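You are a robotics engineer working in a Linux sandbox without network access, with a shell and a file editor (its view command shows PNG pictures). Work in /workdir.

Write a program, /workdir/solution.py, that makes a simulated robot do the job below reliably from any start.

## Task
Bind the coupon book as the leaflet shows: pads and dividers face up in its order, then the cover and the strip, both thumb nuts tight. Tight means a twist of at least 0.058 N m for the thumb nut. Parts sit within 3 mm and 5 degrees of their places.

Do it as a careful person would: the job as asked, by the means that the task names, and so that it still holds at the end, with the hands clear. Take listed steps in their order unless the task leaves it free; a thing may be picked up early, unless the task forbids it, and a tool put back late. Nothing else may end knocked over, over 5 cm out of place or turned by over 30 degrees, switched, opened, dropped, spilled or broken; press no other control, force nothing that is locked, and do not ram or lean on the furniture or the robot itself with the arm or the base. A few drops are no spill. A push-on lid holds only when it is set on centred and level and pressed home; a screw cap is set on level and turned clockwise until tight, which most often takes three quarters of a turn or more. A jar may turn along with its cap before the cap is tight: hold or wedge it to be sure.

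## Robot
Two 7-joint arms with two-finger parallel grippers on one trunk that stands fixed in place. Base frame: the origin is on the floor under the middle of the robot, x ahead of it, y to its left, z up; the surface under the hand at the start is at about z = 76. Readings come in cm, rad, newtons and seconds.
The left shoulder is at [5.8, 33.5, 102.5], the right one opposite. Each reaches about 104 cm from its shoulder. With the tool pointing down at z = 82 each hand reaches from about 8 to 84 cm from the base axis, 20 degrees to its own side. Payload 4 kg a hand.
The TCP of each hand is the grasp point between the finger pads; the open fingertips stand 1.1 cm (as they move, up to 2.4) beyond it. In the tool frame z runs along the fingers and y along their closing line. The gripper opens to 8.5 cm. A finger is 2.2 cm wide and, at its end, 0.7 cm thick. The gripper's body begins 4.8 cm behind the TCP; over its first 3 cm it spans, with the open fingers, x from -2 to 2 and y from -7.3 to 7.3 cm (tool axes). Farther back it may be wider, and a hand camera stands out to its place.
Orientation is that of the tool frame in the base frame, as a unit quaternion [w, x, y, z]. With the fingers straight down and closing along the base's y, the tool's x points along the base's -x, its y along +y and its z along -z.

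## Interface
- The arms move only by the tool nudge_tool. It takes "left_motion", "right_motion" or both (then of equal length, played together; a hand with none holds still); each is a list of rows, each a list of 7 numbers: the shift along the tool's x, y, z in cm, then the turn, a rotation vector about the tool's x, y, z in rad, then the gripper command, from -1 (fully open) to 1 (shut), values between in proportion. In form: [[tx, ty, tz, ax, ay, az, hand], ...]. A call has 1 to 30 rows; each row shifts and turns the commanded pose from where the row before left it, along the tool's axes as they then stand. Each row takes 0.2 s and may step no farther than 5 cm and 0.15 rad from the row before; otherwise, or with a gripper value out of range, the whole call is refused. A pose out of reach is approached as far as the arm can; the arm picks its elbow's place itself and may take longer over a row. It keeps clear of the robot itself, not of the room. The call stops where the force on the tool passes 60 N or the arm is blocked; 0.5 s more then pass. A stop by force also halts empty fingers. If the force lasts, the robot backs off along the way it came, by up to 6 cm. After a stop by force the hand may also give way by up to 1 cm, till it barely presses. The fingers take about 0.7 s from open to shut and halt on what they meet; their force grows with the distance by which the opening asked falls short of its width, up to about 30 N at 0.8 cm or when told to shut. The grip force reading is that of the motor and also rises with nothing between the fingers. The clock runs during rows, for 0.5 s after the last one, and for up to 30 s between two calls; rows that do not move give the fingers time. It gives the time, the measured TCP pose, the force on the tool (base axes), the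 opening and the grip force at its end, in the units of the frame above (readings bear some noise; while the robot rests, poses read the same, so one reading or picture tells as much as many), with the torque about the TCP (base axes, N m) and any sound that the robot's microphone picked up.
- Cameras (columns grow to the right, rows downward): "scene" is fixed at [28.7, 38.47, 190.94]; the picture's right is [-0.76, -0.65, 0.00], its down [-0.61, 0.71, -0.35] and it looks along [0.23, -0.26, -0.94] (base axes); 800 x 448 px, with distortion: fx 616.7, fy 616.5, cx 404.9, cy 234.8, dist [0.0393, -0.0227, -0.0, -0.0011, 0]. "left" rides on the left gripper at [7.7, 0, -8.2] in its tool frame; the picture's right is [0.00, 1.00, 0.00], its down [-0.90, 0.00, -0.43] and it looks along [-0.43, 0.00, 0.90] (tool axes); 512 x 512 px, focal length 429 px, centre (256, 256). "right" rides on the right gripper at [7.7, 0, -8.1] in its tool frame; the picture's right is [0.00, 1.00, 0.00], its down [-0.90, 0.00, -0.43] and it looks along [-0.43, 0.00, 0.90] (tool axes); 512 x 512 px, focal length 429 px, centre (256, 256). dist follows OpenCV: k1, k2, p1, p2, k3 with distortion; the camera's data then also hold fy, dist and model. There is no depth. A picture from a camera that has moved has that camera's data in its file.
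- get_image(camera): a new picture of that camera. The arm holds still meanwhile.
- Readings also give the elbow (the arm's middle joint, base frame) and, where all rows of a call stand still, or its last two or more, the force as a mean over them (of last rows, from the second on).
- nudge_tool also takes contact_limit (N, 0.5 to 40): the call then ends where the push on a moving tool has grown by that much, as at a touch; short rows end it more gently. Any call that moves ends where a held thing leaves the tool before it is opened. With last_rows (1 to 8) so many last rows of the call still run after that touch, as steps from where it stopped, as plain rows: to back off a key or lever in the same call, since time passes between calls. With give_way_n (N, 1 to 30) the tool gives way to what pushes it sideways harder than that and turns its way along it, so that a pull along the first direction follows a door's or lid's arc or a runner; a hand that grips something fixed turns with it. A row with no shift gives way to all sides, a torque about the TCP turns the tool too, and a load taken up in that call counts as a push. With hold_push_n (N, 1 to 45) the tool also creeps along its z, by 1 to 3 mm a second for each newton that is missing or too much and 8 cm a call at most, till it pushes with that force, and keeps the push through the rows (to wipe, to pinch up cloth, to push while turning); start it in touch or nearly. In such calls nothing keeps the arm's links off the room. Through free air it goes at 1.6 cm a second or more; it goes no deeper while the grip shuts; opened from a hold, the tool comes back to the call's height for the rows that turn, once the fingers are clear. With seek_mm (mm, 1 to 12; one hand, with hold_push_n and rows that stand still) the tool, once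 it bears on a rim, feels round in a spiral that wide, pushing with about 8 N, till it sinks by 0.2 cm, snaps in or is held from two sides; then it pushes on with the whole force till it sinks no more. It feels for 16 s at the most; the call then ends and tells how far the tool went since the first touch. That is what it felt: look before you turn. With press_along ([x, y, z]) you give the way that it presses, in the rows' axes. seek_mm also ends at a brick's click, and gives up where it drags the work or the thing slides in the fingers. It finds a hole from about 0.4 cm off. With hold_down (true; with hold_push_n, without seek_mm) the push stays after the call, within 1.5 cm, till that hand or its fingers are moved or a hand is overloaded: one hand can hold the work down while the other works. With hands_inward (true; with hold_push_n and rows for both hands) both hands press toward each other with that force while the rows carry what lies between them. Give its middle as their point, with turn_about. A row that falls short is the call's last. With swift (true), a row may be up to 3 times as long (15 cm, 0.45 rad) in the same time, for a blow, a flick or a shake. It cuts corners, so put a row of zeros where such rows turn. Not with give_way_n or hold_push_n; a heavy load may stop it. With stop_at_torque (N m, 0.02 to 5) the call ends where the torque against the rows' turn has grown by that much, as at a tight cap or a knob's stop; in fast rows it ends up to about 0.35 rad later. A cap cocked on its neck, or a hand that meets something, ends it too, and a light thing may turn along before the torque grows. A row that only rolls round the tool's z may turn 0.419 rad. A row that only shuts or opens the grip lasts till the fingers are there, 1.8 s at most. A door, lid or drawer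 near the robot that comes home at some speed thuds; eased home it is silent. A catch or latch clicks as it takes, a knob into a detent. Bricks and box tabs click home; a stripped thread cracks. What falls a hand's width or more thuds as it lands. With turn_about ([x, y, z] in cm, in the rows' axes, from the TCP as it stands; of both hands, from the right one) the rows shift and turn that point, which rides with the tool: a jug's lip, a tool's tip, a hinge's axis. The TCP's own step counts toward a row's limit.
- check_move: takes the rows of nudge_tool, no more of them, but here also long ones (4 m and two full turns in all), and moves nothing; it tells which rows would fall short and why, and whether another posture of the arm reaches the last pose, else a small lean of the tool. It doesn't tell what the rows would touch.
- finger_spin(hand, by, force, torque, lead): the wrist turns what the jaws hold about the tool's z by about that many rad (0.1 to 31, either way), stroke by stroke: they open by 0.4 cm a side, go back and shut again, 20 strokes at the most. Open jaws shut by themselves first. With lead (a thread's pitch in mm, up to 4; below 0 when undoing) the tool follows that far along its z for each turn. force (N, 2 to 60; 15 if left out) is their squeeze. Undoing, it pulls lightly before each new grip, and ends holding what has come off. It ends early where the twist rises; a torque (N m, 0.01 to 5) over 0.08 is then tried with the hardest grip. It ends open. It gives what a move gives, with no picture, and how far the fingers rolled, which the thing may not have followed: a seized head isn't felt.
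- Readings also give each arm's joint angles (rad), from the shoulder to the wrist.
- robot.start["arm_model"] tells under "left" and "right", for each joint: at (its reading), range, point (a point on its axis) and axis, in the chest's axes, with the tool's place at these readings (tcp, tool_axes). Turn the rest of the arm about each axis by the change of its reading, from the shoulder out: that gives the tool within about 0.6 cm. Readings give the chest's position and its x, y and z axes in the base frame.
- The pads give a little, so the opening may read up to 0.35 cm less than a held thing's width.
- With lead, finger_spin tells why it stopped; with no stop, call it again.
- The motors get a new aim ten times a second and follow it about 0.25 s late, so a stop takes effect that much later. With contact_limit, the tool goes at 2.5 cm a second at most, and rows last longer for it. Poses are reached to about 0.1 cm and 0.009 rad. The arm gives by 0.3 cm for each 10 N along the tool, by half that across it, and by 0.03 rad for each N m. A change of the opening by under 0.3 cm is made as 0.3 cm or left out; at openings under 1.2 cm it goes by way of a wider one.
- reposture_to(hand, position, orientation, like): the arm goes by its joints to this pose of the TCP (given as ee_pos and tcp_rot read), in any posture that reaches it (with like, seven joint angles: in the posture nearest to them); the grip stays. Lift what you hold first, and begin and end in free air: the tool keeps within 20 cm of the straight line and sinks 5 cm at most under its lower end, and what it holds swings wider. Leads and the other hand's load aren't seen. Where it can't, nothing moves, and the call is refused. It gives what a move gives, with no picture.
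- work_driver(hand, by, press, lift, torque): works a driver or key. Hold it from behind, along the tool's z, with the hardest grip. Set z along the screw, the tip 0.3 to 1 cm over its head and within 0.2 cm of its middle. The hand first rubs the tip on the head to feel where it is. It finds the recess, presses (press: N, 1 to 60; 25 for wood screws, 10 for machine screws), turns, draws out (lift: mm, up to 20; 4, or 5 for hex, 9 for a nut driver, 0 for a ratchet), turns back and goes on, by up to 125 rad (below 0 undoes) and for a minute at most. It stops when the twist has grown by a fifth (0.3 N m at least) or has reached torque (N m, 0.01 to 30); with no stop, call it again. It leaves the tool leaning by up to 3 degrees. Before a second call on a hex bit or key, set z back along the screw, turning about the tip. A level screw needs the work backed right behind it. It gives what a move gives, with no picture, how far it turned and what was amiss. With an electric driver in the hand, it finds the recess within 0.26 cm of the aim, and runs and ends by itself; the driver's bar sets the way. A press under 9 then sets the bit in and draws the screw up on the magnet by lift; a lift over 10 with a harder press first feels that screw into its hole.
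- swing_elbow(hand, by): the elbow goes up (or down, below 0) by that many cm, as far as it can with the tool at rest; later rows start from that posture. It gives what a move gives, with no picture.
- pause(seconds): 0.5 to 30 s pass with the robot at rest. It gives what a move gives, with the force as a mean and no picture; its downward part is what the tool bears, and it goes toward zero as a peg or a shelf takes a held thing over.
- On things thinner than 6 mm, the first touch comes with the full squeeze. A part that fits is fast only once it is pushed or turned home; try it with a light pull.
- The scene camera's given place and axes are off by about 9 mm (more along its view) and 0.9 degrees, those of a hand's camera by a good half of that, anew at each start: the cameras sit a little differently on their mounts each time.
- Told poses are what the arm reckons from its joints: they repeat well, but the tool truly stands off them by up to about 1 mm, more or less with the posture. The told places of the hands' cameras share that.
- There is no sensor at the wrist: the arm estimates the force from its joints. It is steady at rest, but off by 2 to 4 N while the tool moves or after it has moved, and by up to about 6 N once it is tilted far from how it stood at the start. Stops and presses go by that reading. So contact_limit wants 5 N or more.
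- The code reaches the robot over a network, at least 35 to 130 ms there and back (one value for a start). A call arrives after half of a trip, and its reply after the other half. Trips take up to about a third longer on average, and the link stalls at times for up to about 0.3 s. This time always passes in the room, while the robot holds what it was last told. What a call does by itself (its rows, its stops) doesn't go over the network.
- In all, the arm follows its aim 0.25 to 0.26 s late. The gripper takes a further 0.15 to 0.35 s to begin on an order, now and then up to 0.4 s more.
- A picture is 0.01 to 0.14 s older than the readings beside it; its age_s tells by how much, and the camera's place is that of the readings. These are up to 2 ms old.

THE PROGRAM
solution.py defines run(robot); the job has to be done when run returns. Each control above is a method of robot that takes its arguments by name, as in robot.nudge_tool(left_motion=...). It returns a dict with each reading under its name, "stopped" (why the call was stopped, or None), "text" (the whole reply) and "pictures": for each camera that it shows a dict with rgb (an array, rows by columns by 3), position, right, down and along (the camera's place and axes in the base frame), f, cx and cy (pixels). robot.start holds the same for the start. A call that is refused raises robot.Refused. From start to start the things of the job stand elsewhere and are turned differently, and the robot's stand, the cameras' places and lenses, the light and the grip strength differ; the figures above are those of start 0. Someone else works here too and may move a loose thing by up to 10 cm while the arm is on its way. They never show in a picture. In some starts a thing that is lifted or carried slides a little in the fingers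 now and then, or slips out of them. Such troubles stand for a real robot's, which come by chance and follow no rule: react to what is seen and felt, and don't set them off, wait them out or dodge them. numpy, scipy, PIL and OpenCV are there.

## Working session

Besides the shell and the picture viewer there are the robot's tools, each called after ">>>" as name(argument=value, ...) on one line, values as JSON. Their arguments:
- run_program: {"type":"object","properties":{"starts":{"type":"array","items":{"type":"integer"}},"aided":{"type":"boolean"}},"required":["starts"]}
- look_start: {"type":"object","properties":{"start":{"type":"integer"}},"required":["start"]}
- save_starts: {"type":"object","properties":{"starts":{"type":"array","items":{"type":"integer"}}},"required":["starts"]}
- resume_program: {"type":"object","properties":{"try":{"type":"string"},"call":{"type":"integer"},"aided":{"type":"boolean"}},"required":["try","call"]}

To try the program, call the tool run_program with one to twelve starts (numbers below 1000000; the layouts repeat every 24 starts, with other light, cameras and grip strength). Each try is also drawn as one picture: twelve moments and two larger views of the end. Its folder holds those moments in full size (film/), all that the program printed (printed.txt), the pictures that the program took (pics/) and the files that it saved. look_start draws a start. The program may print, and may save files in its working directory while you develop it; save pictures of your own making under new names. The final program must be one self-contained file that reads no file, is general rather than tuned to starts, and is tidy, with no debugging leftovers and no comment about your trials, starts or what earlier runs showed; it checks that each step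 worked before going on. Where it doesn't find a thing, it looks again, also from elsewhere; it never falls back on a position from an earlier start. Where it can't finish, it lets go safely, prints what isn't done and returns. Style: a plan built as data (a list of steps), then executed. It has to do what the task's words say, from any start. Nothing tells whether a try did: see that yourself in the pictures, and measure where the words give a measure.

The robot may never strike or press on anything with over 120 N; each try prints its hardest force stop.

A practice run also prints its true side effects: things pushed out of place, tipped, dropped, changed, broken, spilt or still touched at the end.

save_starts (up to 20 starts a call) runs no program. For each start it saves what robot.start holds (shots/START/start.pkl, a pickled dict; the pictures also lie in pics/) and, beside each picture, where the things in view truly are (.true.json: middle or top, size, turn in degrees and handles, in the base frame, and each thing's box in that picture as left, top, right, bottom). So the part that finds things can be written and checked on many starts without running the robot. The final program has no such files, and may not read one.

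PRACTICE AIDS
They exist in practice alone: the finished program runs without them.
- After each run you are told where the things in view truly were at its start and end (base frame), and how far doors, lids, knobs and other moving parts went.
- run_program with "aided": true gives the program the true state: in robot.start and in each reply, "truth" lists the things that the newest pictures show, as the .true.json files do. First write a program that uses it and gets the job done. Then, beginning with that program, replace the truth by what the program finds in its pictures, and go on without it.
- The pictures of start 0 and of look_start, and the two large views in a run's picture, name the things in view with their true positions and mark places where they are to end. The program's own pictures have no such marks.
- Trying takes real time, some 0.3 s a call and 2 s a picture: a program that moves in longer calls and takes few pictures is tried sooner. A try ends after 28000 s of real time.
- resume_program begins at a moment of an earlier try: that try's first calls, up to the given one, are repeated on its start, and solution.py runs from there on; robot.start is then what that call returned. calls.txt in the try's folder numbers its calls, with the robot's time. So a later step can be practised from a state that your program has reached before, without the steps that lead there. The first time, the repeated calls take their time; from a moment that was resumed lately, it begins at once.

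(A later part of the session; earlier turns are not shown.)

>>> run_program(starts=[0,4,9,14,6,2], aided=true)

```text
start 0: the program ran to its end; ended at 1133 s after 739 calls; force stops 0; side effects: none; picture: runs/025_start0/film.png
truly, at the start (base frame, cm): blue coupon pad middle [48.1, -8.5, 77.7], turned -135.0 degrees; teal tab divider middle [73.1, 16.5, 77.5], turned -135.0 degrees; green coupon pad middle [91.4, 22.5, 77.7], turned -135.0 degrees; brown tab divider middle [42.1, -26.7, 77.5], turned -135.0 degrees; yellow coupon pad middle [36.4, -20.2, 77.7], turned -135.0 degrees; red tab divider middle [78.6, 34.4, 77.5], turned -135.0 degrees; orange coupon pad middle [67.4, 23.1, 77.7], turned -135.0 degrees; white tab divider middle [53.8, -15.1, 77.5], turned -135.0 degrees; pink coupon pad middle [85.2, 28.6, 77.7], turned -135.0 degrees; floral front cover middle [41.9, -2.3, 77.5], turned -135.0 degrees; binding strip middle [79.7, 10.8, 77.5], turned -135.0 degrees; thumb nut middle [54.2, 0.6, 77.2], turned -37.0 degrees; thumb nut middle [61.2, 6.7, 77.2], turned 180.0 degrees; box lid middle [50.2, -37.5, 85.7], turned -135.0 degrees; gift box middle [50.2, -37.5, 80.8], turned -135.0 degrees; blue card offcut middle [62.9, -30.4, 76.0], turned -73.0 degrees
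truly, at the end (base frame, cm): blue coupon pad middle [64.2, 1.1, 77.2], turned -135.0 degrees; teal tab divider middle [63.9, 0.8, 77.6], turned -135.0 degrees; green coupon pad middle [64.2, 1.2, 78.0], turned -135.0 degrees; brown tab divider middle [63.8, 0.8, 78.3], turned -135.0 degrees; yellow coupon pad middle [64.3, 1.2, 78.7], turned -135.0 degrees; red tab divider middle [63.8, 0.7, 79.1], turned -135.0 degrees; orange coupon pad middle [64.3, 1.2, 79.5], turned -135.0 degrees; white tab divider middle [63.8, 0.8, 79.8], turned -135.0 degrees; pink coupon pad middle [64.3, 1.2, 80.2], turned -134.0 degrees; floral front cover middle [64.3, 1.2, 80.7], turned -135.0 degrees; binding strip middle [65.5, -0.1, 80.9], turned -134.0 degrees; thumb nut middle [62.7, -2.9, 82.2], turned -47.0 degrees; thumb nut middle [68.3, 2.8, 81.7], turned -116.0 degrees; box lid middle [50.2, -37.5, 85.7], turned -135.0 degrees; gift box middle [50.2, -37.5, 80.8], turned -135.0 degrees
truly, parts that move: top right drawer cabinet drawer slides from 0 (shut) to 315 (open) mm: 0 at the start, 0 to 0 on the way, 0 at the end; lemon print bag clip lever turns from 0 (shut) to 20 (open) degrees: -0 at the start, -0 to -0 on the way, -0 at the end
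While laying the front cover on the posts: the front cover doesn't show on top of the stack.
While laying the front cover on the posts: the front cover can neither be taken nor slid free.
While setting on the right thumb nut: the book is not where it was.
While setting on the right thumb nut: the back cover is nowhere to be seen.
While setting on the right thumb nut: the back cover is nowhere to be seen.
While setting on the right thumb nut: the back cover is nowhere to be seen.
While setting on the right thumb nut: the back cover is nowhere to be seen.
While setting on the right thumb nut: the back cover is nowhere to be seen.
While setting on the right thumb nut: the back cover is nowhere to be seen.
Not done: setting on the right thumb nut; tightening the right thumb nut.

start 4: the program ran to its end; ended at 649 s after 404 calls; force stops 0; side effects: none; picture: runs/025_start4/film.png
truly, at the start (base frame, cm): blue coupon pad middle [48.1, -15.6, 77.7], turned -135.0 degrees; teal tab divider middle [73.1, 9.5, 77.5], turned -135.0 degrees; green coupon pad middle [91.4, 15.4, 77.7], turned -135.0 degrees; brown tab divider middle [42.1, -33.8, 77.5], turned -135.0 degrees; yellow coupon pad middle [36.4, -27.2, 77.7], turned -135.0 degrees; red tab divider middle [78.6, 27.3, 77.5], turned -135.0 degrees; orange coupon pad middle [67.4, 16.1, 77.7], turned -135.0 degrees; white tab divider middle [53.8, -22.1, 77.5], turned -135.0 degrees; pink coupon pad middle [85.2, 21.6, 77.7], turned -135.0 degrees; floral front cover middle [41.9, -9.4, 77.5], turned -135.0 degrees; binding strip middle [79.7, 3.7, 77.5], turned -135.0 degrees; thumb nut middle [57.1, 8.2, 77.2], turned -101.0 degrees; thumb nut middle [68.9, -8.1, 77.2], turned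 53.0 degrees; box lid middle [50.2, -44.5, 85.7], turned -135.0 degrees; gift box middle [50.2, -44.5, 80.8], turned -135.0 degrees; grey work board middle [60.5, -2.5, 76.7], turned -135.0 degrees
truly, at the end (base frame, cm): blue coupon pad middle [64.5, -6.4, 77.2], turned -135.0 degrees; teal tab divider middle [64.0, -6.8, 77.6], turned -135.0 degrees; green coupon pad middle [64.4, -6.4, 77.9], turned -135.0 degrees; brown tab divider middle [64.0, -6.8, 78.3], turned -135.0 degrees; yellow coupon pad middle [36.4, -27.2, 77.7], turned -135.0 degrees; red tab divider middle [78.6, 27.3, 77.5], turned -135.0 degrees; orange coupon pad middle [67.4, 16.1, 77.7], turned -135.0 degrees; white tab divider middle [53.8, -22.1, 77.5], turned -135.0 degrees; pink coupon pad middle [85.2, 21.6, 77.7], turned -135.0 degrees; floral front cover middle [41.9, -9.4, 77.5], turned -135.0 degrees; binding strip middle [79.7, 3.7, 77.5], turned -135.0 degrees; thumb nut middle [57.1, 8.2, 77.2], turned -101.0 degrees; thumb nut middle [68.9, -8.1, 77.2], turned 54.0 degrees; box lid middle [50.2, -44.5, 85.7], turned -135.0 degrees; gift box middle [50.2, -44.5, 80.8], turned -135.0 degrees
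truly, parts that move: embosser lever turns from -22 (shut) to 2 (open) degrees: -22 at the start, -22 to -22 on the way, -22 at the end; lemon print bag clip lever turns from 0 (shut) to 20 (open) degrees: -0 at the start, -0 to -0 on the way, -0 at the end
While laying the brown divider on the posts: the brown divider has left the fingers.
While laying the brown divider on the posts: the book is not where it was.
While laying the brown divider on the posts: the back cover is nowhere to be seen.
While laying the brown divider on the posts: the back cover is nowhere to be seen.
While laying the brown divider on the posts: the back cover is nowhere to be seen.
While laying the brown divider on the posts: the back cover is nowhere to be seen.
While laying the brown divider on the posts: the back cover is nowhere to be seen.
Not done: laying the brown divider on the posts; laying the yellow pad on the posts; laying the red divider on the posts; laying the orange pad on the posts; laying the white divider on the posts; laying the pink pad on the posts; laying the front cover on the posts; laying the binding strip on the posts; setting on the left thumb nut; tightening the left thumb nut; setting on the right thumb nut; tightening the right thumb nut.

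start 9: the program ran to its end; ended at 823 s after 554 calls; force stops 0; side effects: none; picture: runs/025_start9/film.png
truly, at the start (base frame, cm): blue coupon pad middle [40.0, 18.0, 77.7], turned -90.0 degrees; teal tab divider middle [40.0, 53.4, 77.5], turned -90.0 degrees; green coupon pad middle [48.7, 70.5, 77.7], turned -90.0 degrees; brown tab divider middle [48.7, 0.9, 77.5], turned -90.0 degrees; yellow coupon pad middle [40.0, 1.5, 77.7], turned -90.0 degrees; red tab divider middle [31.3, 69.9, 77.5], turned -90.0 degrees; orange coupon pad middle [31.3, 54.0, 77.7], turned -90.0 degrees; white tab divider middle [48.7, 17.4, 77.5], turned -90.0 degrees; pink coupon pad middle [40.0, 70.5, 77.7], turned -90.0 degrees; floral front cover middle [31.3, 18.0, 77.5], turned -90.0 degrees; binding strip middle [48.7, 54.0, 77.5], turned -90.0 degrees; thumb nut middle [36.3, 36.4, 77.2], turned 120.0 degrees; thumb nut middle [36.3, 29.2, 77.2], turned 47.0 degrees; box lid middle [62.0, -1.0, 85.7], turned -90.0 degrees; gift box middle [62.0, -1.0, 80.8], turned -90.0 degrees; blue card offcut middle [66.0, 13.0, 76.0], turned -28.0 degrees
truly, at the end (base frame, cm): blue coupon pad middle [44.8, 36.0, 77.2], turned -91.0 degrees; teal tab divider middle [44.7, 35.4, 77.5], turned -91.0 degrees; green coupon pad middle [44.7, 36.0, 77.9], turned -91.0 degrees; brown tab divider middle [44.7, 35.4, 78.3], turned -91.0 degrees; yellow coupon pad middle [44.7, 36.0, 78.7], turned -91.0 degrees; red tab divider middle [44.7, 35.4, 79.0], turned -91.0 degrees; orange coupon pad middle [44.8, 36.0, 79.4], turned -91.0 degrees; white tab divider middle [44.7, 35.4, 79.8], turned -92.0 degrees; pink coupon pad middle [44.7, 36.0, 80.1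], turned -91.0 degrees; floral front cover middle [44.7, 36.0, 80.6], turned -91.0 degrees; binding strip middle [46.5, 36.0, 80.9], turned -91.0 degrees; thumb nut middle [46.6, 40.0, 82.2], turned 130.0 degrees; thumb nut middle [36.3, 29.2, 77.2], turned 47.0 degrees; grey work board middle [39.5, 36.0, 76.7], turned -90.0 degrees; back cover middle [44.7, 36.0, 79.3], turned -91.0 degrees
truly, parts that move: top right drawer cabinet drawer slides from 0 (shut) to 315 (open) mm: 0 at the start, 0 to 0 on the way, 0 at the end; lemon print bag clip lever turns from 0 (shut) to 20 (open) degrees: -0 at the start, -0 to -0 on the way, -0 at the end
While laying the brown divider on the posts: the brown divider won't go on the posts.
While setting on the left thumb nut: the book is not where it was.
While setting on the left thumb nut: the back cover is nowhere to be seen.
While setting on the left thumb nut: the back cover is nowhere to be seen.
While setting on the left thumb nut: the back cover is nowhere to be seen.
While setting on the left thumb nut: the back cover is nowhere to be seen.
While setting on the left thumb nut: the back cover is nowhere to be seen.
While setting on the left thumb nut: the back cover is nowhere to be seen.
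Not done: setting on the left thumb nut; tightening the left thumb nut; setting on the right thumb nut; tightening the right thumb nut.

start 14: the program ran to its end; ended at 838 s after 548 calls; force stops 0; side effects: none; picture: runs/025_start14/film.png
truly, at the start (base frame, cm): blue coupon pad middle [40.0, 23.0, 77.7], turned -90.0 degrees; teal tab divider middle [40.0, 58.4, 77.5], turned -90.0 degrees; green coupon pad middle [48.7, 75.5, 77.7], turned -90.0 degrees; brown tab divider middle [48.7, 5.9, 77.5], turned -90.0 degrees; yellow coupon pad middle [40.0, 6.5, 77.7], turned -90.0 degrees; red tab divider middle [31.3, 74.9, 77.5], turned -90.0 degrees; orange coupon pad middle [31.3, 59.0, 77.7], turned -90.0 degrees; white tab divider middle [48.7, 22.4, 77.5], turned -90.0 degrees; pink coupon pad middle [40.0, 75.5, 77.7], turned -90.0 degrees; floral front cover middle [31.3, 23.0, 77.5], turned -90.0 degrees; binding strip middle [48.7, 59.0, 77.5], turned -90.0 degrees; thumb nut middle [34.7, 40.9, 77.2], turned 139.0 degrees; thumb nut middle [46.1, 50.9, 77.2], turned 54.0 degrees; book leaflet middle [62.6, 40.9, 89.3], turned -90.0 degrees; back cover middle [44.5, 41.0, 79.3], turned -90.0 degrees; box lid middle [62.0, 4.0, 85.7], turned -90.0 degrees
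truly, at the end (base frame, cm): blue coupon pad middle [44.9, 40.9, 77.2], turned -94.0 degrees; teal tab divider middle [44.9, 40.3, 77.5], turned -94.0 degrees; green coupon pad middle [44.9, 40.8, 77.9], turned -94.0 degrees; brown tab divider middle [44.9, 40.2, 78.3], turned -94.0 degrees; yellow coupon pad middle [44.9, 40.9, 78.7], turned -94.0 degrees; orange coupon pad middle [44.9, 40.9, 79.4], turned -94.0 degrees; white tab divider middle [44.9, 40.3, 79.8], turned -94.0 degrees; pink coupon pad middle [44.9, 40.9, 80.1], turned -93.0 degrees; floral front cover middle [44.9, 40.9, 80.6], turned -94.0 degrees; binding strip middle [46.7, 40.8, 80.9], turned -94.0 degrees; thumb nut middle [34.7, 40.9, 77.2], turned 139.0 degrees; thumb nut middle [47.0, 44.7, 82.2], turned 50.0 degrees; grey work board middle [39.5, 41.0, 76.7], turned -90.0 degrees; back cover middle [44.9, 40.9, 79.3], turned -94.0 degrees
truly, parts that move: lemon print bag clip lever turns from 0 (shut) to 20 (open) degrees: -0 at the start, -0 to -0 on the way, -0 at the end; top right drawer cabinet drawer slides from 0 (shut) to 315 (open) mm: 0 at the start, 0 to 0 on the way, 0 at the end
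While setting on the left thumb nut: the book is not where it was.
While setting on the left thumb nut: the back cover is nowhere to be seen.
While setting on the left thumb nut: the back cover is nowhere to be seen.
While setting on the left thumb nut: the back cover is nowhere to be seen.
While setting on the left thumb nut: the back cover is nowhere to be seen.
While setting on the left thumb nut: the back cover is nowhere to be seen.
While setting on the left thumb nut: the back cover is nowhere to be seen.
Not done: setting on the left thumb nut; tightening the left thumb nut; setting on the right thumb nut; tightening the right thumb nut.

start 6: the program ran to its end; ended at 1163 s after 812 calls; force stops 0; side effects: none; picture: runs/025_start6/film.png
truly, at the start (base frame, cm): blue coupon pad middle [40.0, 23.0, 77.7], turned -90.0 degrees; teal tab divider middle [40.0, 58.4, 77.5], turned -90.0 degrees; green coupon pad middle [48.7, 75.5, 77.7], turned -90.0 degrees; brown tab divider middle [48.7, 5.9, 77.5], turned -90.0 degrees; yellow coupon pad middle [40.0, 6.5, 77.7], turned -90.0 degrees; red tab divider middle [31.3, 74.9, 77.5], turned -90.0 degrees; orange coupon pad middle [31.3, 59.0, 77.7], turned -90.0 degrees; white tab divider middle [48.7, 22.4, 77.5], turned -90.0 degrees; pink coupon pad middle [40.0, 75.5, 77.7], turned -90.0 degrees; floral front cover middle [31.3, 23.0, 77.5], turned -90.0 degrees; binding strip middle [48.7, 59.0, 77.5], turned -90.0 degrees; thumb nut middle [49.9, 33.1, 77.2], turned 167.0 degrees; thumb nut middle [28.7, 10.6, 77.2], turned 101.0 degrees; box lid middle [62.0, 4.0, 85.7], turned -90.0 degrees; back cover middle [44.5, 41.0, 79.3], turned -90.0 degrees; gift box middle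 [62.0, 4.0, 80.8], turned -90.0 degrees
truly, at the end (base frame, cm): blue coupon pad middle [44.5, 39.7, 77.2], turned -88.0 degrees; teal tab divider middle [44.4, 39.1, 77.6], turned -88.0 degrees; green coupon pad middle [44.4, 39.7, 78.0], turned -88.0 degrees; brown tab divider middle [44.5, 39.1, 78.3], turned -88.0 degrees; yellow coupon pad middle [44.5, 39.7, 78.7], turned -88.0 degrees; red tab divider middle [44.5, 39.1, 79.1], turned -88.0 degrees; orange coupon pad middle [44.5, 39.7, 79.5], turned -88.0 degrees; white tab divider middle [44.5, 39.1, 79.8], turned -88.0 degrees; pink coupon pad middle [44.5, 39.7, 80.2], turned -88.0 degrees; floral front cover middle [44.5, 39.8, 80.7], turned -88.0 degrees; binding strip middle [46.3, 39.7, 80.9], turned -88.0 degrees; thumb nut middle [46.1, 43.8, 81.7], turned -159.0 degrees; thumb nut middle [28.8, 10.7, 77.2], turned 101.0 degrees; grey work board middle [39.5, 41.0, 76.7], turned -90.0 degrees; back cover middle [44.5, 39.7, 79.3], turned -88.0 degrees
truly, parts that move: lemon print bag clip lever turns from 0 (shut) to 20 (open) degrees: -0 at the start, -0 to -0 on the way, -0 at the end; top right drawer cabinet drawer slides from 0 (shut) to 315 (open) mm: 0 at the start, 0 to 0 on the way, 0 at the end; grey floral bag clip lever turns from 0 (shut) to 20 (open) degrees: -0 at the start, -0 to -0 on the way, -0 at the end
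While setting on the right thumb nut: the book is not where it was.
While setting on the right thumb nut: the back cover is nowhere to be seen.
While setting on the right thumb nut: the back cover is nowhere to be seen.
While setting on the right thumb nut: the back cover is nowhere to be seen.
While setting on the right thumb nut: the back cover is nowhere to be seen.
While setting on the right thumb nut: the back cover is nowhere to be seen.
While setting on the right thumb nut: the back cover is nowhere to be seen.
Not done: setting on the right thumb nut; tightening the right thumb nut.

start 2: the program ran to its end; ended at 806 s after 551 calls; force stops 0; side effects: none; picture: runs/025_start2/film.png
truly, at the start (base frame, cm): blue coupon pad middle [48.1, -1.4, 77.7], turned -135.0 degrees; teal tab divider middle [73.1, 23.6, 77.5], turned -135.0 degrees; green coupon pad middle [91.4, 29.6, 77.7], turned -135.0 degrees; brown tab divider middle [42.1, -19.6, 77.5], turned -135.0 degrees; yellow coupon pad middle [36.4, -13.1, 77.7], turned -135.0 degrees; red tab divider middle [78.6, 41.5, 77.5], turned -135.0 degrees; orange coupon pad middle [67.4, 30.2, 77.7], turned -135.0 degrees; white tab divider middle [53.8, -8.0, 77.5], turned -135.0 degrees; pink coupon pad middle [85.2, 35.7, 77.7], turned -135.0 degrees; floral front cover middle [41.9, 4.7, 77.5], turned -135.0 degrees; binding strip middle [79.7, 17.9, 77.5], turned -135.0 degrees; thumb nut middle [47.7, 10.8, 77.2], turned -47.0 degrees; thumb nut middle [66.8, 2.2, 77.2], turned -15.0 degrees; box lid middle [50.2, -30.4, 85.7], turned -135.0 degrees; gift box middle [50.2, -30.4, 80.8], turned -135.0 degrees; blue card offcut middle [62.9, -23.3, 76.0], turned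 -73.0 degrees
truly, at the end (base frame, cm): blue coupon pad middle [64.2, 8.0, 77.2], turned -134.0 degrees; teal tab divider middle [63.9, 7.6, 77.5], turned -134.0 degrees; green coupon pad middle [64.3, 8.0, 77.9], turned -135.0 degrees; brown tab divider middle [63.9, 7.6, 78.3], turned -134.0 degrees; yellow coupon pad middle [64.2, 8.0, 78.7], turned -134.0 degrees; red tab divider middle [63.8, 7.6, 79.0], turned -134.0 degrees; orange coupon pad middle [64.3, 8.0, 79.4], turned -135.0 degrees; white tab divider middle [63.8, 7.5, 79.8], turned -135.0 degrees; pink coupon pad middle [64.2, 8.0, 80.1], turned -134.0 degrees; floral front cover middle [64.3, 8.0, 80.6], turned -135.0 degrees; binding strip middle [65.5, 6.8, 80.9], turned -135.0 degrees; thumb nut middle [47.7, 10.8, 77.2], turned -47.0 degrees; thumb nut middle [68.4, 9.6, 82.2], turned -13.0 degrees; box lid middle [50.2, -30.4, 85.7], turned -135.0 degrees; gift box middle [50.2, -30.4, 80.8], turned -135.0 degrees
truly, parts that move: top right drawer cabinet drawer slides from 0 (shut) to 315 (open) mm: 0 at the start, 0 to 0 on the way, 0 at the end; lemon print bag clip lever turns from 0 (shut) to 20 (open) degrees: -0 at the start, -0 to -0 on the way, -0 at the end; embosser lever turns from -22 (shut) to 2 (open) degrees: -22 at the start, -22 to -22 on the way, -22 at the end
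While setting on the left thumb nut: the book is not where it was.
While setting on the left thumb nut: the back cover is nowhere to be seen.
While setting on the left thumb nut: the back cover is nowhere to be seen.
While setting on the left thumb nut: the back cover is nowhere to be seen.
While setting on the left thumb nut: the back cover is nowhere to be seen.
While setting on the left thumb nut: the back cover is nowhere to be seen.
While setting on the left thumb nut: the back cover is nowhere to be seen.
Not done: setting on the left thumb nut; tightening the left thumb nut; setting on the right thumb nut; tightening the right thumb nut.
```

```bash
cd /workdir; ls runs | tail -6
```

```text
025_start0
025_start14
025_start2
025_start4
025_start6
025_start9
```

```bash
cd /workdir; for s in 0 2 4 6 9 14; do echo -n "$s: "; grep "real" runs/025_start$s/dev.txt | awk '{printf "%s ", $2; t+=$2} END {print " total", t}'; done; ls -la --time-style=full-iso runs/025_start*/dev.txt runs/025_start*/solution.py | awk '{print $7,$9}'; sed -n '/setting on the left/,/setting on the right/p' runs/025_start6/dev.txt | cut -c1-230 | head -70
```

```text
0: 180 123 83 112 79 107 77 98 72 94 98 206 122 111 4565 1361  total 7488
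2: 171 115 80 109 76 95 80 91 84 109 90 105 148 1118  total 2471
4: 203 117 84 107 183 1163  total 1857
6: 186 107 103 93 105 124 99 103 88 117 91 111 127 123 9259 849  total 11685
9: 169 111 104 85 96 542 76 84 68 99 95 94 110 799  total 2532
14: 450 95 89 119 108 107 88 107 90 90 98 111 344 838  total 2734
17:03:22.062323258 runs/025_start0/dev.txt
14:58:19.943450269 runs/025_start0/solution.py
15:44:08.784185632 runs/025_start14/dev.txt
14:58:20.440602185 runs/025_start14/solution.py
15:40:25.598900317 runs/025_start2/dev.txt
14:59:04.885216884 runs/025_start2/solution.py
15:29:28.644285577 runs/025_start4/dev.txt
14:58:20.632271422 runs/025_start4/solution.py
18:13:18.972397021 runs/025_start6/dev.txt
14:58:20.813832072 runs/025_start6/solution.py
15:41:25.434115883 runs/025_start9/dev.txt
14:59:05.030260788 runs/025_start9/solution.py
== setting on the left thumb nut t 373.7
   grasp left x0.0 s0 t0 r0 o0.00
   [pic 59 pick_nut t379.5]
   grip 0.70 1.58 27.6 [-0.1, -0.5, 1.3]
   [pic 60 cap t388.1]
   in hand support 0.94 sight 0.66
      change [-0.04  0.03 -0.03] [-0.    0.72  0.  ]  vs truth [0.03 0.04 0.02] yaw 132.4 tilt 0.7/0
   book True support 0.71 sight 0.88 moved [-0.02  0.  ] -0.30  vs truth [ 0.06 -0.05 -0.  ] yaw -0.7 tilt 0.0/0
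   let go at [46.59 44.96 81.55]
   [pic 61 set_nut t396.1]
   book True support 0.72 sight 0.99 moved [-0.03  0.  ] -0.24  vs truth [-0.08 -0.05  0.  ] yaw -0.9 tilt 0.0/0
   nut on post 4.982895396305295 support 0.92 sight 1.00 [([46.6, 44.9, 82.2], 168.0, 0), ([28.7, 10.6, 77.2], 101.0, 0), ([44.8, 40.9, 79.3], -89.0, 0)]
   real 123 s
== tightening the left thumb nut t 396.1
   [pic 62 man_book t410.7]
   book True support 0.76 sight 0.95 moved [ 0.04 -0.07] 0.21  vs truth [-0.03 -0.12 -0.01] yaw -0.7 tilt 0.0/0
   pressed right [43.21, 34.28, 82.48] [-2.5, -6.0, 17.6]
   [pic 63 man_book t416.4]
   book True support 0.72 sight 0.95 moved [-0.08  0.03] 0.09  vs truth [-0.02 -0.1  -0.01] yaw -0.6 tilt 0.0/0
   wound 115 115 [46.53, 45.07, 83.78] [ 0.1  0.6  0.5  1.9 -0.4  0.8 -1.6] nut 5.00 [-1.1, -3.9, 16.8] [43.25, 34.37, 82.48] None
   grip 0.70 1.55 32.0 [1.6, 1.9, 0.1]
   wound 115 115 [46.39, 45.09, 83.75] [ 0.4  0.8  1.1  1.9 -0.8  1.  -1.2] nut 4.95 [-0.6, -1.6, 17.1] [43.27, 34.45, 82.45] None
   grip 0.80 1.55 27.3 [1.6, 1.0, 1.6]
   wound 115 115 [46.43, 45.06, 83.75] [ 0.5  1.   1.5  1.9 -1.1  1.3 -1. ] nut 4.90 [-0.5, -1.2, 17.0] [43.27, 34.48, 82.44] None
   grip 0.78 1.58 26.4 [2.5, 2.3, 2.3]
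   wound 115 115 [46.39, 45.11, 83.72] [ 0.5  1.   1.4  1.9 -1.1  1.3 -1. ] nut 4.85 [-0.2, -1.1, 17.2] [43.29, 34.49, 82.5] None
   grip 0.74 1.58 25.9 [1.6, 2.4, 1.0]
   wound 115 115 [46.51, 45.02, 83.71] [ 0.5  1.   1.4  1.9 -1.   1.2 -1. ] nut 4.80 [0.0, -1.1, 17.5] [43.3, 34.49, 82.51] None
   grip 0.70 1.55 26.8 [1.9, 2.8, 0.7]
   wound 115 115 [46.47, 45.04, 83.74] [ 0.5  1.1  1.6  1.9 -1.1  1.4 -0.9] nut 4.74 [0.2, -1.1, 17.4] [43.32, 34.48, 82.51] None
   grip 0.70 1.55 26.6 [1.5, 2.3, 0.8]
   wound 115 115 [46.47, 45.0, 83.75] [ 0.5  1.1  1.5  1.9 -1.1  1.4 -0.9] nut 4.69 [0.0, -0.9, 17.6] [43.31, 34.49, 82.51] None
   grip 0.70 1.58 32.7 [2.6, 2.1, 0.1]
   wound 115 115 [46.47, 45.05, 83.68] [ 0.5  1.   1.4  1.9 -1.1  1.3 -1. ] nut 4.64 [0.1, -1.3, 17.5] [43.31, 34.48, 82.52] None
   grip 0.82 1.58 26.6 [2.6, 2.5, 1.2]
   wound 115 115 [46.46, 45.05, 83.7] [ 0.5  1.   1.4  1.9 -1.1  1.3 -1. ] nut 4.59 [0.0, -1.0, 17.3] [43.32, 34.48, 82.52] None
   grip 0.78 1.58 24.6 [2.6, 2.8, 0.9]
   wound 115 115 [46.41, 45.0, 83.73] [ 0.5  1.1  1.5  1.9 -1.1  1.4 -0.9] nut 4.54 [0.0, -1.5, 17.6] [43.31, 34.48, 82.53] None
   grip 0.70 1.58 32.9 [1.4, 2.6, 1.1]
   wound 115 115 [46.44, 45.07, 83.72] [ 0.5  1.   1.5  1.9 -1.1  1.3 -1. ] nut 4.49 [0.1, -1.1, 17.8] [43.31, 34.52, 82.56] None
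   grip 0.82 1.58 25.9 [2.5, 3.4, 0.4]
   wound 115 115 [46.32, 44.96, 83.71] [ 0.5  1.1  1.6  1.9 -1.2  1.4 -0.9] nut 4.44 [0.5, -0.4, 17.4] [43.28, 34.53, 82.56] None
   grip 0.77 1.58 25.9 [2.1, 2.5, 1.4]
   wound 115 115 [46.45, 45.01, 83.7] [ 0.5  1.1  1.5  1.9 -1.1  1.4 -0.9] nut 4.39 [1.0, -0.1, 17.2] [43.27, 34.55, 82.51] None
   twists mean -0.022 sd 0.078 0.1 [46.46, 45.03, 83.75] [1.1, 0.8, 16.9]
   grip 0.72 1.58 33.1 [0.8, 0.6, 2.0]
   twists mean 0.060 sd 0.073 33.1 [46.58, 45.03, 83.71] [-0.9, -1.2, 17.5]
   wound 115 115 [46.46, 45.02, 83.75] [ 0.5  1.1  1.5  1.9 -1.1  1.4 -0.9] nut 4.34 [0.1, 0.3, 16.9] [43.24, 34.64, 82.52] None
   twists mean -0.040 sd 0.087 0.0 [46.47, 45.01, 83.75] [1.0, 0.9, 16.8]
   grip 0.85 1.58 21.9 [0.8, 1.3, 3.4]
   twists mean 0.039 sd 0.085 22.1 [46.54, 44.95, 83.74] [0.5, 0.3, 17.7]
   wound 115 115 [46.5, 45.05, 83.76] [ 0.5  1.1  1.5  1.9 -1.1  1.3 -0.9] nut 4.30 [0.8, 0.7, 17.4] [43.24, 34.66, 82.52] None
   twists mean -0.020 sd 0.069 0.1 [46.44, 45.05, 83.73] [1.1, 1.0, 17.5]
   grip 0.70 1.58 32.7 [0.9, 0.3, 3.0]
   twists mean 0.083 sd 0.095 32.4 [46.51, 45.0, 83.72] [0.3, 0.4, 17.8]
   fell short right (np.float64(1.4261135999631962), np.float64(1.3061787406074328)) [ 0.9  1.1  0.2  1.5 -2.1  0.9  0.9]
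   fell short right (np.float64(0.6604278069226109), np.float64(0.6778288996994948)) [ 0.9  1.   0.2  1.6 -2.   0.9  1. ]
   real 9259 s
   [pic 64 perform t790.8]
   after [([46.1, 43.8, 81.7], -159.0, 0), ([28.7, 10.6, 77.2], 101.0, 0), ([44.5, 39.7, 79.3], -88.0, 0)]
== setting on the right thumb nut t 790.8
```

```bash
cd /workdir; for r in 011 012 013 014 015 016 020; do d=runs/${r}_start14; echo $r $(stat -c %y $d/solution.py | cut -c12-19) $(stat -c %y $d/printed.txt | cut -c12-19) $(tail -1 $d/calls.txt); done; sed -n '/setting on the left/,/setting on the right/p' runs/025_start0/dev.txt | cut -c1-200 | grep -v -E "wound|grip 0" ; grep -E "wound" runs/025_start0/dev.txt | sed -n '1p;6p;12,$p' | cut -c1-200; ls -la --time-style=full-iso runs/025_start6/film runs/025_start6/pics | awk '{print $7,$9}' | tail -22 | cut -c1-8,19- | tr '\n' ' '
```

```text
011 01:10:25 01:52:24 182 378.1 s get_image
012 01:54:19 01:58:45 187 258.0 s get_image
013 02:02:34 02:15:15 176 257.9 s get_image
014 02:19:08 04:14:45 205 601.3 s get_image
015 04:19:27 05:55:10 463 550.6 s nudge_tool
016 06:00:48 10:45:43 1018 1054.1 s nudge_tool
020 11:46:39 13:16:09 264 469.2 s nudge_tool
== setting on the left thumb nut t 386.6
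   grasp left x0.0 s0 t0 r0 o0.00
   [pic 63 pick_nut t391.7]
   [pic 64 cap t399.4]
   in hand support 0.97 sight 0.64
      change [ 0.02 -0.01 -0.01] [ 0.    1.49 -0.  ]  vs truth [ 0.02 -0.    0.05] yaw 114.9 tilt 1.8/0
   book True support 0.73 sight 0.92 moved [-0.   -0.11] 0.36  vs truth [-0.01 -0.08 -0.01] yaw 0.2 tilt 0.0/0
   let go at [68.29  2.72 81.39]
   [pic 65 set_nut t407.4]
   book True support 0.78 sight 0.99 moved [-0.02 -0.03] 0.32  vs truth [-0.03 -0.12 -0.02] yaw 0.6 tilt 0.0/0
   nut on post 4.837338054180222 support 0.99 sight 1.00 [([54.2, 0.6, 77.2], -37.0, 0), ([68.3, 2.7, 82.2], 170.0, 0), ([64.2, 1.1, 79.3], -135.0, 0)]
   real 111 s
== tightening the left thumb nut t 407.4
   [pic 66 man_book t425.3]
   book True support 0.82 sight 0.95 moved [-0.03 -0.03] -0.01  vs truth [-0.07 -0.15 -0.02] yaw 0.5 tilt 0.0/0
   pressed right [57.88, -2.13, 82.39] [1.8, -1.4, 17.4]
   [pic 67 man_book t430.6]
   book True support 0.69 sight 0.95 moved [-0.05  0.04] -0.02  vs truth [-0.11 -0.11 -0.03] yaw 0.5 tilt 0.0/0
   twists mean 0.047 sd 0.077 0.0 [68.28, 2.94, 83.75] [5.3, 2.0, 18.8]
   twists mean 0.154 sd 0.051 20.8 [68.34, 2.83, 83.84] [4.0, 1.8, 18.1]
   fell short right (np.float64(1.2654248298496558), np.float64(1.1960548262021242)) [-0.1  1.2 -0.8  2.2 -0.2 -1.2  2.4]
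   real 4565 s
   [pic 68 perform t660.4]
   after [([54.2, 0.6, 77.2], -37.0, 0), ([68.3, 2.8, 81.7], -116.0, 0), ([64.2, 1.2, 79.3], -135.0, 0)]
== setting on the right thumb nut t 660.4
   wound 115 115 [68.26, 2.82, 83.73] [ 0.7  1.2  0.8  0.6 -0.8  1.5 -1.8] nut 5.00 [2.7, -0.1, 16.5] [57.9, -2.06, 82.38] None
   wound 115 115 [68.3, 2.8, 83.78] [ 0.7  1.2  0.8  0.6 -0.8  1.5 -1.8] nut 4.74 [4.0, 0.9, 18.3] [58.03, -2.02, 82.4] None
   wound 115 115 [68.28, 2.86, 83.84] [ 0.6  1.2  0.8  0.6 -0.7  1.5 -1.8] nut 4.44 [4.3, 1.9, 18.6] [58.06, -1.97, 82.46] None
   wound 115 115 [68.31, 2.81, 83.76] [ 0.6  1.2  0.8  0.6 -0.7  1.5 -1.8] nut 4.39 [4.7, 2.0, 18.9] [58.06, -1.96, 82.46] None
00:00:00 835_left.json 00:00:00 835_left.png 00:00:00 838_left.json 00:00:00 838_left.png 00:00:00 841_left.json 00:00:00 841_left.png 00:00:00 844_left.json 00:00:00 844_left.png 00:00:00 847_left.json 00:00:00 847_left.png 00:00:00 850_left.json 00:00:00 850_left.png 00:00:00 853_left.json 00:00:00 853_left.png 00:00:00 856_left.json 00:00:00 856_left.png 00:00:00 859_left.json 00:00:00 859_left.png 00:00:00 862_left.json 00:00:00 862_left.png 00:00:00 866_left.json 00:00:00 866_left.png 
```

```bash
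cd /workdir; for s in 2 9 14; do echo "# $s"; sed -n '/setting on the left/,/While/p' runs/025_start$s/dev.txt | cut -c1-170; done; for s in 0 6; do echo "# $s"; sed -n '/setting on the right/,/While/p' runs/025_start$s/dev.txt | cut -c1-170; done; echo "# 4"; sed -n '/laying the brown/,/nowhere/p' runs/025_start4/dev.txt | grep -v glances | cut -c1-190 | head -40
```

```text
# 2
== setting on the left thumb nut t 343.3
   grasp left x-0.1 s0 t15 r0 o0.00
   [pic 59 pick_nut t347.9]
   grip 0.70 1.57 26.0 [0.8, 0.2, 0.0]
   [pic 60 cap t357.1]
   in hand support 0.92 sight 0.66
      change [-0.01  0.02 -0.02] [-0.01 -0.02 -0.  ]  vs truth [-0.02  0.04 -0.04] yaw -30.9 tilt 0.4/0
   book True support 0.68 sight 0.89 moved [0.11 0.  ] 1.03  vs truth [ 0.02 -0.03 -0.05] yaw -0.2 tilt 0.0/0
   let go at [68.41  9.77 81.27]
   [pic 61 set_nut t365.6]
   book False support 0.54 sight 0.98 moved [ 0.06 -0.05] 0.04  vs truth [-0.06 -0.07 -0.05] yaw -0.1 tilt 0.0/0
While setting on the left thumb nut: the book is not where it was.
While setting on the left thumb nut: the back cover is nowhere to be seen.
   [pic 74 glances t437.6]
   [pic 75 glances t441.0]
   recognise back cover False False
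   [pic 76 glances t446.5]
   [pic 77 glances t450.7]
   recognise back cover False False
   [pic 78 glances t455.5]
   [pic 79 glances t458.9]
   recognise back cover False False
   [pic 80 glances t468.2]
   cannot follow right [48.55 -4.49 98.89] -> [49.72  1.24 92.74] wind 98 9 spare 13.1 [ 2.8 -0.9  1.8  1.4  0.5  1.3  1.1]
   cannot follow right [48.55 -4.49 98.89] -> [49.72  1.24 92.74] wind 98 9 spare 13.1 [ 2.8 -0.9  1.8  1.4  0.5  1.3  1.1]
   cannot follow right [48.55 -4.49 98.89] -> [49.72  1.24 92.74] wind 98 9 spare 13.1 [ 2.8 -0.9  1.8  1.4  0.5  1.3  1.1]
   cannot follow right [48.55 -4.49 98.89] -> [49.72  1.24 92.74] wind 98 9 spare 13.1 [ 2.8 -0.9  1.8  1.4  0.5  1.3  1.1]
   call reposture_to right 0 [ 26.11 -53.48 109.47] F [-1.0, -0.3, -0.4] w 8.48 0.1 q [-0.8 -0.1  0.   1.8  0.   1.4  0.8] t 479.0 None []
   [pic 81 glances t483.8]
   recognise back cover False False
   [pic 82 glances t492.2]
   [pic 83 glances t495.0]
   recognise back cover False False
   [pic 84 glances t504.2]
   [pic 85 glances t507.7]
   recognise back cover False False
While setting on the left thumb nut: the back cover is nowhere to be seen.
While setting on the left thumb nut: the back cover is nowhere to be seen.
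   [pic 98 glances t583.4]
   [pic 99 glances t586.9]
   recognise back cover False False
   [pic 100 glances t591.5]
   [pic 101 glances t595.0]
   recognise back cover False False
   [pic 102 glances t599.7]
   [pic 103 glances t603.1]
   recognise back cover False False
   [pic 104 glances t613.4]
   cannot follow right [48.57 -4.51 98.9 ] -> [49.72  1.24 92.74] wind 98 9 spare 13.1 [ 2.8 -1.   1.6  1.4  0.6  1.4  1. ]
   cannot follow right [48.57 -4.51 98.9 ] -> [49.72  1.24 92.74] wind 98 9 spare 13.1 [ 2.8 -1.   1.6  1.4  0.6  1.4  1. ]
   cannot follow right [48.57 -4.51 98.9 ] -> [49.72  1.24 92.74] wind 98 9 spare 13.1 [ 2.8 -1.   1.6  1.4  0.6  1.4  1. ]
   cannot follow right [48.57 -4.51 98.9 ] -> [49.72  1.24 92.74] wind 98 9 spare 13.1 [ 2.8 -1.   1.6  1.4  0.6  1.4  1. ]
   call reposture_to right 0 [ 26.01 -53.56 109.51] F [-1.3, -1.4, -0.4] w 8.48 0.0 q [-0.8 -0.1 -0.   1.8 -0.   1.4  0.8] t 624.4 None []
   [pic 105 glances t628.2]
   recognise back cover False False
   [pic 106 glances t636.7]
   [pic 107 glances t639.4]
   recognise back cover False False
   [pic 108 glances t648.5]
   [pic 109 glances t652.0]
   recognise back cover False False
While setting on the left thumb nut: the back cover is nowhere to be seen.
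While setting on the left thumb nut: the back cover is nowhere to be seen.
   [pic 122 glances t730.4]
   [pic 123 glances t734.7]
   recognise back cover False False
   [pic 124 glances t739.4]
   [pic 125 glances t743.0]
   recognise back cover False False
   [pic 126 glances t747.7]
   [pic 127 glances t751.1]
   recognise back cover False False
   [pic 128 glances t761.4]
   cannot follow right [48.57 -4.51 98.91] -> [49.72  1.24 92.74] wind 98 9 spare 13.1 [ 2.8 -1.   1.7  1.4  0.6  1.4  1. ]
   cannot follow right [48.57 -4.51 98.91] -> [49.72  1.24 92.74] wind 98 9 spare 13.1 [ 2.8 -1.   1.7  1.4  0.6  1.4  1. ]
   cannot follow right [48.57 -4.51 98.91] -> [49.72  1.24 92.74] wind 98 9 spare 13.1 [ 2.8 -1.   1.7  1.4  0.6  1.4  1. ]
   cannot follow right [48.57 -4.51 98.91] -> [49.72  1.24 92.74] wind 98 9 spare 13.1 [ 2.8 -1.   1.7  1.4  0.6  1.4  1. ]
   call reposture_to right 0 [ 26.04 -53.64 109.51] F [-1.1, -2.4, 1.0] w 8.48 0.0 q [-0.8 -0.1  0.   1.8 -0.   1.4  0.8] t 771.8 None []
   [pic 129 glances t775.6]
   recognise back cover False False
   [pic 130 glances t784.5]
   [pic 131 glances t787.2]
   recognise back cover False False
   [pic 132 glances t797.8]
   [pic 133 glances t801.4]
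   recognise back cover False False
While setting on the left thumb nut: the back cover is nowhere to be seen.
Not done: setting on the left thumb nut; tightening the left thumb nut; setting on the right thumb nut; tightening the right thumb nut.
# 9
== setting on the left thumb nut t 473.5
   grasp left x0.0 s0 t0 r0 o0.00
   [pic 69 pick_nut t479.2]
   grip 0.70 1.56 27.7 [1.0, 0.0, 0.3]
   [pic 70 cap t486.8]
   in hand support 1.00 sight 0.64
      change [-0.02 -0.01 -0.03] [ 0.    1.55 -0.  ]  vs truth [ 0.02 -0.04 -0.05] yaw 169.1 tilt 1.5/0
   book True support 0.66 sight 0.91 moved [-0.05 -0.02] 0.35  vs truth [-0.07  0.   -0.04] yaw -0.1 tilt 0.0/0
   let go at [46.57 40.02 81.58]
   [pic 71 set_nut t494.3]
   book False support 0.56 sight 0.98 moved [ 0.02 -0.03] 0.15  vs truth [-0.04 -0.03 -0.04] yaw 0.0 tilt 0.0/0
While setting on the left thumb nut: the book is not where it was.
While setting on the left thumb nut: the back cover is nowhere to be seen.
   [pic 84 glances t554.2]
   [pic 85 glances t557.6]
   recognise back cover False False
   [pic 86 glances t561.9]
   [pic 87 glances t565.4]
   recognise back cover False False
   [pic 88 glances t570.6]
   [pic 89 glances t574.1]
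   recognise back cover False False
   [pic 90 glances t577.8]
   [pic 91 glances t581.5]
   recognise back cover False False
   [pic 92 glances t587.7]
   [pic 93 glances t591.3]
   recognise back cover False False
   [pic 94 glances t596.9]
   [pic 95 glances t600.4]
   recognise back cover False False
While setting on the left thumb nut: the back cover is nowhere to be seen.
While setting on the left thumb nut: the back cover is nowhere to be seen.
   [pic 108 glances t660.1]
   [pic 109 glances t664.3]
   recognise back cover False False
   [pic 110 glances t668.8]
   [pic 111 glances t672.2]
   recognise back cover False False
   [pic 112 glances t677.5]
   [pic 113 glances t681.0]
   recognise back cover False False
   [pic 114 glances t685.5]
   [pic 115 glances t689.0]
   recognise back cover False False
   [pic 116 glances t695.4]
   [pic 117 glances t699.8]
   recognise back cover False False
   [pic 118 glances t705.4]
   [pic 119 glances t709.6]
   recognise back cover False False
While setting on the left thumb nut: the back cover is nowhere to be seen.
While setting on the left thumb nut: the back cover is nowhere to be seen.
   [pic 132 glances t769.4]
   [pic 133 glances t772.8]
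   recognise back cover False False
   [pic 134 glances t777.2]
   [pic 135 glances t780.7]
   recognise back cover False False
   [pic 136 glances t786.0]
   [pic 137 glances t789.5]
   recognise back cover False False
   [pic 138 glances t793.8]
   [pic 139 glances t797.3]
   recognise back cover False False
   [pic 140 glances t804.4]
   [pic 141 glances t807.9]
   recognise back cover False False
   [pic 142 glances t813.6]
   [pic 143 glances t817.1]
   recognise back cover False False
While setting on the left thumb nut: the back cover is nowhere to be seen.
Not done: setting on the left thumb nut; tightening the left thumb nut; setting on the right thumb nut; tightening the right thumb nut.
# 14
== setting on the left thumb nut t 488.5
   grasp left x0.0 s0 t0 r0 o0.00
   [pic 74 pick_nut t494.0]
   grip 0.70 1.59 20.5 [-0.4, -0.1, 0.6]
   [pic 75 cap t502.8]
   in hand support 1.00 sight 0.62
      change [-0.11  0.06 -0.05] [-0.01  0.38  0.  ]  vs truth [ 0.13  0.21 -0.06] yaw -113.6 tilt 0.6/0
   book True support 0.63 sight 0.75 moved [-0.03  0.  ] 0.13  vs truth [-0.16  0.   -0.09] yaw 0.6 tilt 0.0/0
   let go at [46.9  44.92 81.51]
   [pic 76 set_nut t510.7]
   book False support 0.48 sight 0.98 moved [ 0.01 -0.05] -0.24  vs truth [-0.15 -0.05 -0.09] yaw 0.4 tilt 0.0/0
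While setting on the left thumb nut: the book is not where it was.
While setting on the left thumb nut: the back cover is nowhere to be seen.
   [pic 89 glances t571.1]
   [pic 90 glances t574.7]
   recognise back cover False False
   [pic 91 glances t579.4]
   [pic 92 glances t582.9]
   recognise back cover False False
   [pic 93 glances t588.0]
   [pic 94 glances t591.6]
   recognise back cover False False
   [pic 95 glances t595.0]
   [pic 96 glances t598.5]
   recognise back cover False False
   [pic 97 glances t604.9]
   [pic 98 glances t608.5]
   recognise back cover False False
   [pic 99 glances t613.5]
   [pic 100 glances t617.1]
   recognise back cover False False
While setting on the left thumb nut: the back cover is nowhere to be seen.
While setting on the left thumb nut: the back cover is nowhere to be seen.
   [pic 113 glances t676.4]
   [pic 114 glances t679.9]
   recognise back cover False False
   [pic 115 glances t684.5]
   [pic 116 glances t688.1]
   recognise back cover False False
   [pic 117 glances t693.1]
   [pic 118 glances t696.6]
   recognise back cover False False
   [pic 119 glances t700.3]
   [pic 120 glances t703.9]
   recognise back cover False False
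   [pic 121 glances t710.1]
   [pic 122 glances t713.7]
   recognise back cover False False
   [pic 123 glances t719.4]
   [pic 124 glances t723.7]
   recognise back cover False False
While setting on the left thumb nut: the back cover is nowhere to be seen.
While setting on the left thumb nut: the back cover is nowhere to be seen.
   [pic 137 glances t784.2]
   [pic 138 glances t787.8]
   recognise back cover False False
   [pic 139 glances t792.5]
   [pic 140 glances t796.1]
   recognise back cover False False
   [pic 141 glances t801.2]
   [pic 142 glances t804.8]
   recognise back cover False False
   [pic 143 glances t808.2]
   [pic 144 glances t811.8]
   recognise back cover False False
   [pic 145 glances t818.0]
   [pic 146 glances t821.6]
   recognise back cover False False
   [pic 147 glances t827.2]
   [pic 148 glances t831.5]
   recognise back cover False False
While setting on the left thumb nut: the back cover is nowhere to be seen.
Not done: setting on the left thumb nut; tightening the left thumb nut; setting on the right thumb nut; tightening the right thumb nut.
# 0
== setting on the right thumb nut t 660.4
   grasp right x0.0 s0 t0 r0 o0.00
   [pic 69 pick_nut t665.7]
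   grip 0.70 1.6 22.0 [1.4, 1.4, -0.3]
   [pic 70 cap t673.8]
   in hand support 0.86 sight 0.66
      change [-0.02 -0.01 -0.06] [ 0.    1.56 -0.  ]  vs truth [-0.08 -0.11 -0.09] yaw 92.4 tilt 1.2/0
   book True support 0.80 sight 0.76 moved [ 0.11 -0.  ] 0.03  vs truth [ 0.06 -0.04 -0.03] yaw 0.6 tilt 0.0/0
   call nudge_tool right 10 [62.55 -2.94 84.46] F [0.1, 2.2, -0.5] w 1.6 21.9 q [ 0.1  1.1 -1.   1.  -2.2 -1.4  3. ] t 678.7 stopped in row 10 (right hand): the force on 
   let go at [62.57 -2.91 81.72]
   [pic 71 set_nut t681.2]
   book False support 0.57 sight 0.92 moved [-0.03  0.01] -0.46  vs truth [ 0.03 -0.03 -0.04] yaw 0.1 tilt 0.0/0
While setting on the right thumb nut: the book is not where it was.
While setting on the right thumb nut: the back cover is nowhere to be seen.
   [pic 84 glances t783.3]
   [pic 85 glances t786.9]
   recognise back cover False False
   [pic 86 glances t791.7]
   [pic 87 glances t795.3]
   recognise back cover False False
   [pic 88 glances t800.5]
   [pic 89 glances t804.0]
   recognise back cover False False
   [pic 90 glances t815.2]
   [pic 91 glances t818.8]
   recognise back cover False False
   [pic 92 glances t827.9]
   [pic 93 glances t832.7]
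   recognise back cover False False
   [pic 94 glances t842.6]
   [pic 95 glances t846.2]
   recognise back cover False False
While setting on the right thumb nut: the back cover is nowhere to be seen.
While setting on the right thumb nut: the back cover is nowhere to be seen.
   [pic 108 glances t924.6]
   [pic 109 glances t928.5]
   recognise back cover False False
   [pic 110 glances t933.2]
   [pic 111 glances t936.8]
   recognise back cover False False
   [pic 112 glances t941.9]
   [pic 113 glances t945.5]
   recognise back cover False False
   [pic 114 glances t955.1]
   [pic 115 glances t958.7]
   recognise back cover False False
   [pic 116 glances t968.3]
   [pic 117 glances t972.1]
   recognise back cover False False
   [pic 118 glances t983.1]
   [pic 119 glances t986.7]
   recognise back cover False False
While setting on the right thumb nut: the back cover is nowhere to be seen.
While setting on the right thumb nut: the back cover is nowhere to be seen.
   [pic 132 glances t1065.7]
   [pic 133 glances t1069.3]
   recognise back cover False False
   [pic 134 glances t1074.8]
   [pic 135 glances t1078.4]
   recognise back cover False False
   [pic 136 glances t1083.5]
   [pic 137 glances t1087.0]
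   recognise back cover False False
   [pic 138 glances t1096.9]
   [pic 139 glances t1100.5]
   recognise back cover False False
   [pic 140 glances t1110.0]
   [pic 141 glances t1114.0]
   recognise back cover False False
   [pic 142 glances t1124.9]
   [pic 143 glances t1128.5]
   recognise back cover False False
While setting on the right thumb nut: the back cover is nowhere to be seen.
Not done: setting on the right thumb nut; tightening the right thumb nut.
# 6
== setting on the right thumb nut t 790.8
   grasp left x0.3 s0 t-30 r0 o0.00
   [pic 65 pick_nut t801.5]
   grip 0.70 1.55 26.8 [-0.2, 0.1, 1.0]
   [pic 66 cap t812.3]
   in hand support 0.88 sight 0.66
      change [-0.14  0.02 -0.06] [-0.    0.04  0.  ]  vs truth [4.41 5.64 2.31] yaw -80.5 tilt 0.4/0
   book False support 0.42 sight 0.67 moved [ 0.07 -0.04] 1.09  vs truth [-1.24  0.21  0.  ] yaw -0.5 tilt 0.0/0
While setting on the right thumb nut: the book is not where it was.
While setting on the right thumb nut: the back cover is nowhere to be seen.
   [pic 79 glances t883.1]
   [pic 80 glances t887.0]
   recognise back cover False False
   [pic 81 glances t892.0]
   [pic 82 glances t895.8]
   recognise back cover False False
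   [pic 83 glances t901.1]
   [pic 84 glances t905.0]
   recognise back cover False False
   [pic 85 glances t908.9]
   [pic 86 glances t912.7]
   recognise back cover False False
   [pic 87 glances t919.0]
   [pic 88 glances t923.0]
   recognise back cover False False
   [pic 89 glances t928.3]
   [pic 90 glances t932.1]
   recognise back cover False False
While setting on the right thumb nut: the back cover is nowhere to be seen.
While setting on the right thumb nut: the back cover is nowhere to be seen.
   [pic 103 glances t994.5]
   [pic 104 glances t998.2]
   recognise back cover False False
   [pic 105 glances t1003.3]
   [pic 106 glances t1007.0]
   recognise back cover False False
   [pic 107 glances t1012.2]
   [pic 108 glances t1016.0]
   recognise back cover False False
   [pic 109 glances t1020.4]
   [pic 110 glances t1025.0]
   recognise back cover False False
   [pic 111 glances t1031.4]
   [pic 112 glances t1035.2]
   recognise back cover False False
   [pic 113 glances t1041.1]
   [pic 114 glances t1045.6]
   recognise back cover False False
While setting on the right thumb nut: the back cover is nowhere to be seen.
While setting on the right thumb nut: the back cover is nowhere to be seen.
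   [pic 127 glances t1106.3]
   [pic 128 glances t1110.1]
   recognise back cover False False
   [pic 129 glances t1115.2]
   [pic 130 glances t1119.0]
   recognise back cover False False
   [pic 131 glances t1124.4]
   [pic 132 glances t1128.2]
   recognise back cover False False
   [pic 133 glances t1131.9]
   [pic 134 glances t1135.8]
   recognise back cover False False
   [pic 135 glances t1142.2]
   [pic 136 glances t1145.9]
   recognise back cover False False
   [pic 137 glances t1151.9]
   [pic 138 glances t1156.5]
   recognise back cover False False
While setting on the right thumb nut: the back cover is nowhere to be seen.
Not done: setting on the right thumb nut; tightening the right thumb nut.
# 4
== laying the brown divider on the posts t 198.8
   grasp right x0.0 s180 t0 r5 o0.67
   [pic 30 pick t203.1]
   spot ('0.97 sight 1.00', array([-0.02,  0.01,  0.14]), 'discord 0.09', ' vs truth [-0.02  0.05  0.1 ] yaw 0.1 tilt 0.1/0')
   grip 4.50 5.4 36.2 [1.2, -1.9, 0.5]
   [pic 31 sight t211.8]
   in hand support 0.94 sight 0.73
      change [-0.02 -0.   -0.03] [0.18 0.06 0.11]  vs truth [-0.04  0.02  0.06] yaw 0.5 tilt 0.3/0
   book True support 0.85 sight 0.64 moved [-0.07  0.01] -0.11  vs truth [-0.07 -0.01  0.04] yaw -0.3 tilt 0.0/0
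   call nudge_tool right 11 [64.15 -5.93 83.49] F [-0.3, -2.5, 0.8] w 4.36 0.2 q [ 0.9  1.1  1.1  1.  -0.9  1.4  0.8] t 215.9 stopped in row 6 (right hand): the held thing left the tool; the
While laying the brown divider on the posts: the brown divider has left the fingers.
   recognise brown divider True (array([64.5 , -6.43, 78.39]), ' vs truth [-0.02 -0.05  0.19] yaw 0.1 tilt 0.3/0')
   seated False [0.09 0.46 0.09] [ 0.19  0.26 -0.54] support 0.64 sight 1.00  vs truth [-0.02 -0.05  0.19] yaw 0.1 tilt 0.3/0
   grasp right x0.1 s180 t-24 r0 o0.15
   [pic 34 pick t238.4]
   spot ('0.94 sight 1.00', array([ 0.03, -0.04, -0.01]), 'discord 0.07', ' vs truth [ 0.02 -0.09  0.18] yaw 0.2 tilt 0.3/0')
   grip 4.50 5.36 32.5 [0.8, -2.6, 3.3]
   [pic 35 sight t246.1]
   in hand support 1.00 sight 0.68
      change [-0.01  0.01 -0.07] [-0.12 -1.37  0.15]  vs truth [0.04 0.01 0.25] yaw -0.4 tilt 1.3/2
   book False support 0.41 sight 0.47 moved [ 0.11 -0.03] 2.69  vs truth [ 0.04 -0.47  0.04] yaw 3.4 tilt 0.0/0
While laying the brown divider on the posts: the book is not where it was.
   recognise back cover False False
   recognise back cover False False
   recognise back cover False False
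   recognise back cover False False
   recognise back cover False False
   recognise back cover False False
While laying the brown divider on the posts: the back cover is nowhere to be seen.
While laying the brown divider on the posts: the back cover is nowhere to be seen.
   recognise back cover False False
   recognise back cover False False
   recognise back cover False False
   recognise back cover False False
   recognise back cover False False
   recognise back cover False False
While laying the brown divider on the posts: the back cover is nowhere to be seen.
While laying the brown divider on the posts: the back cover is nowhere to be seen.
   recognise back cover False False
   recognise back cover False False
```

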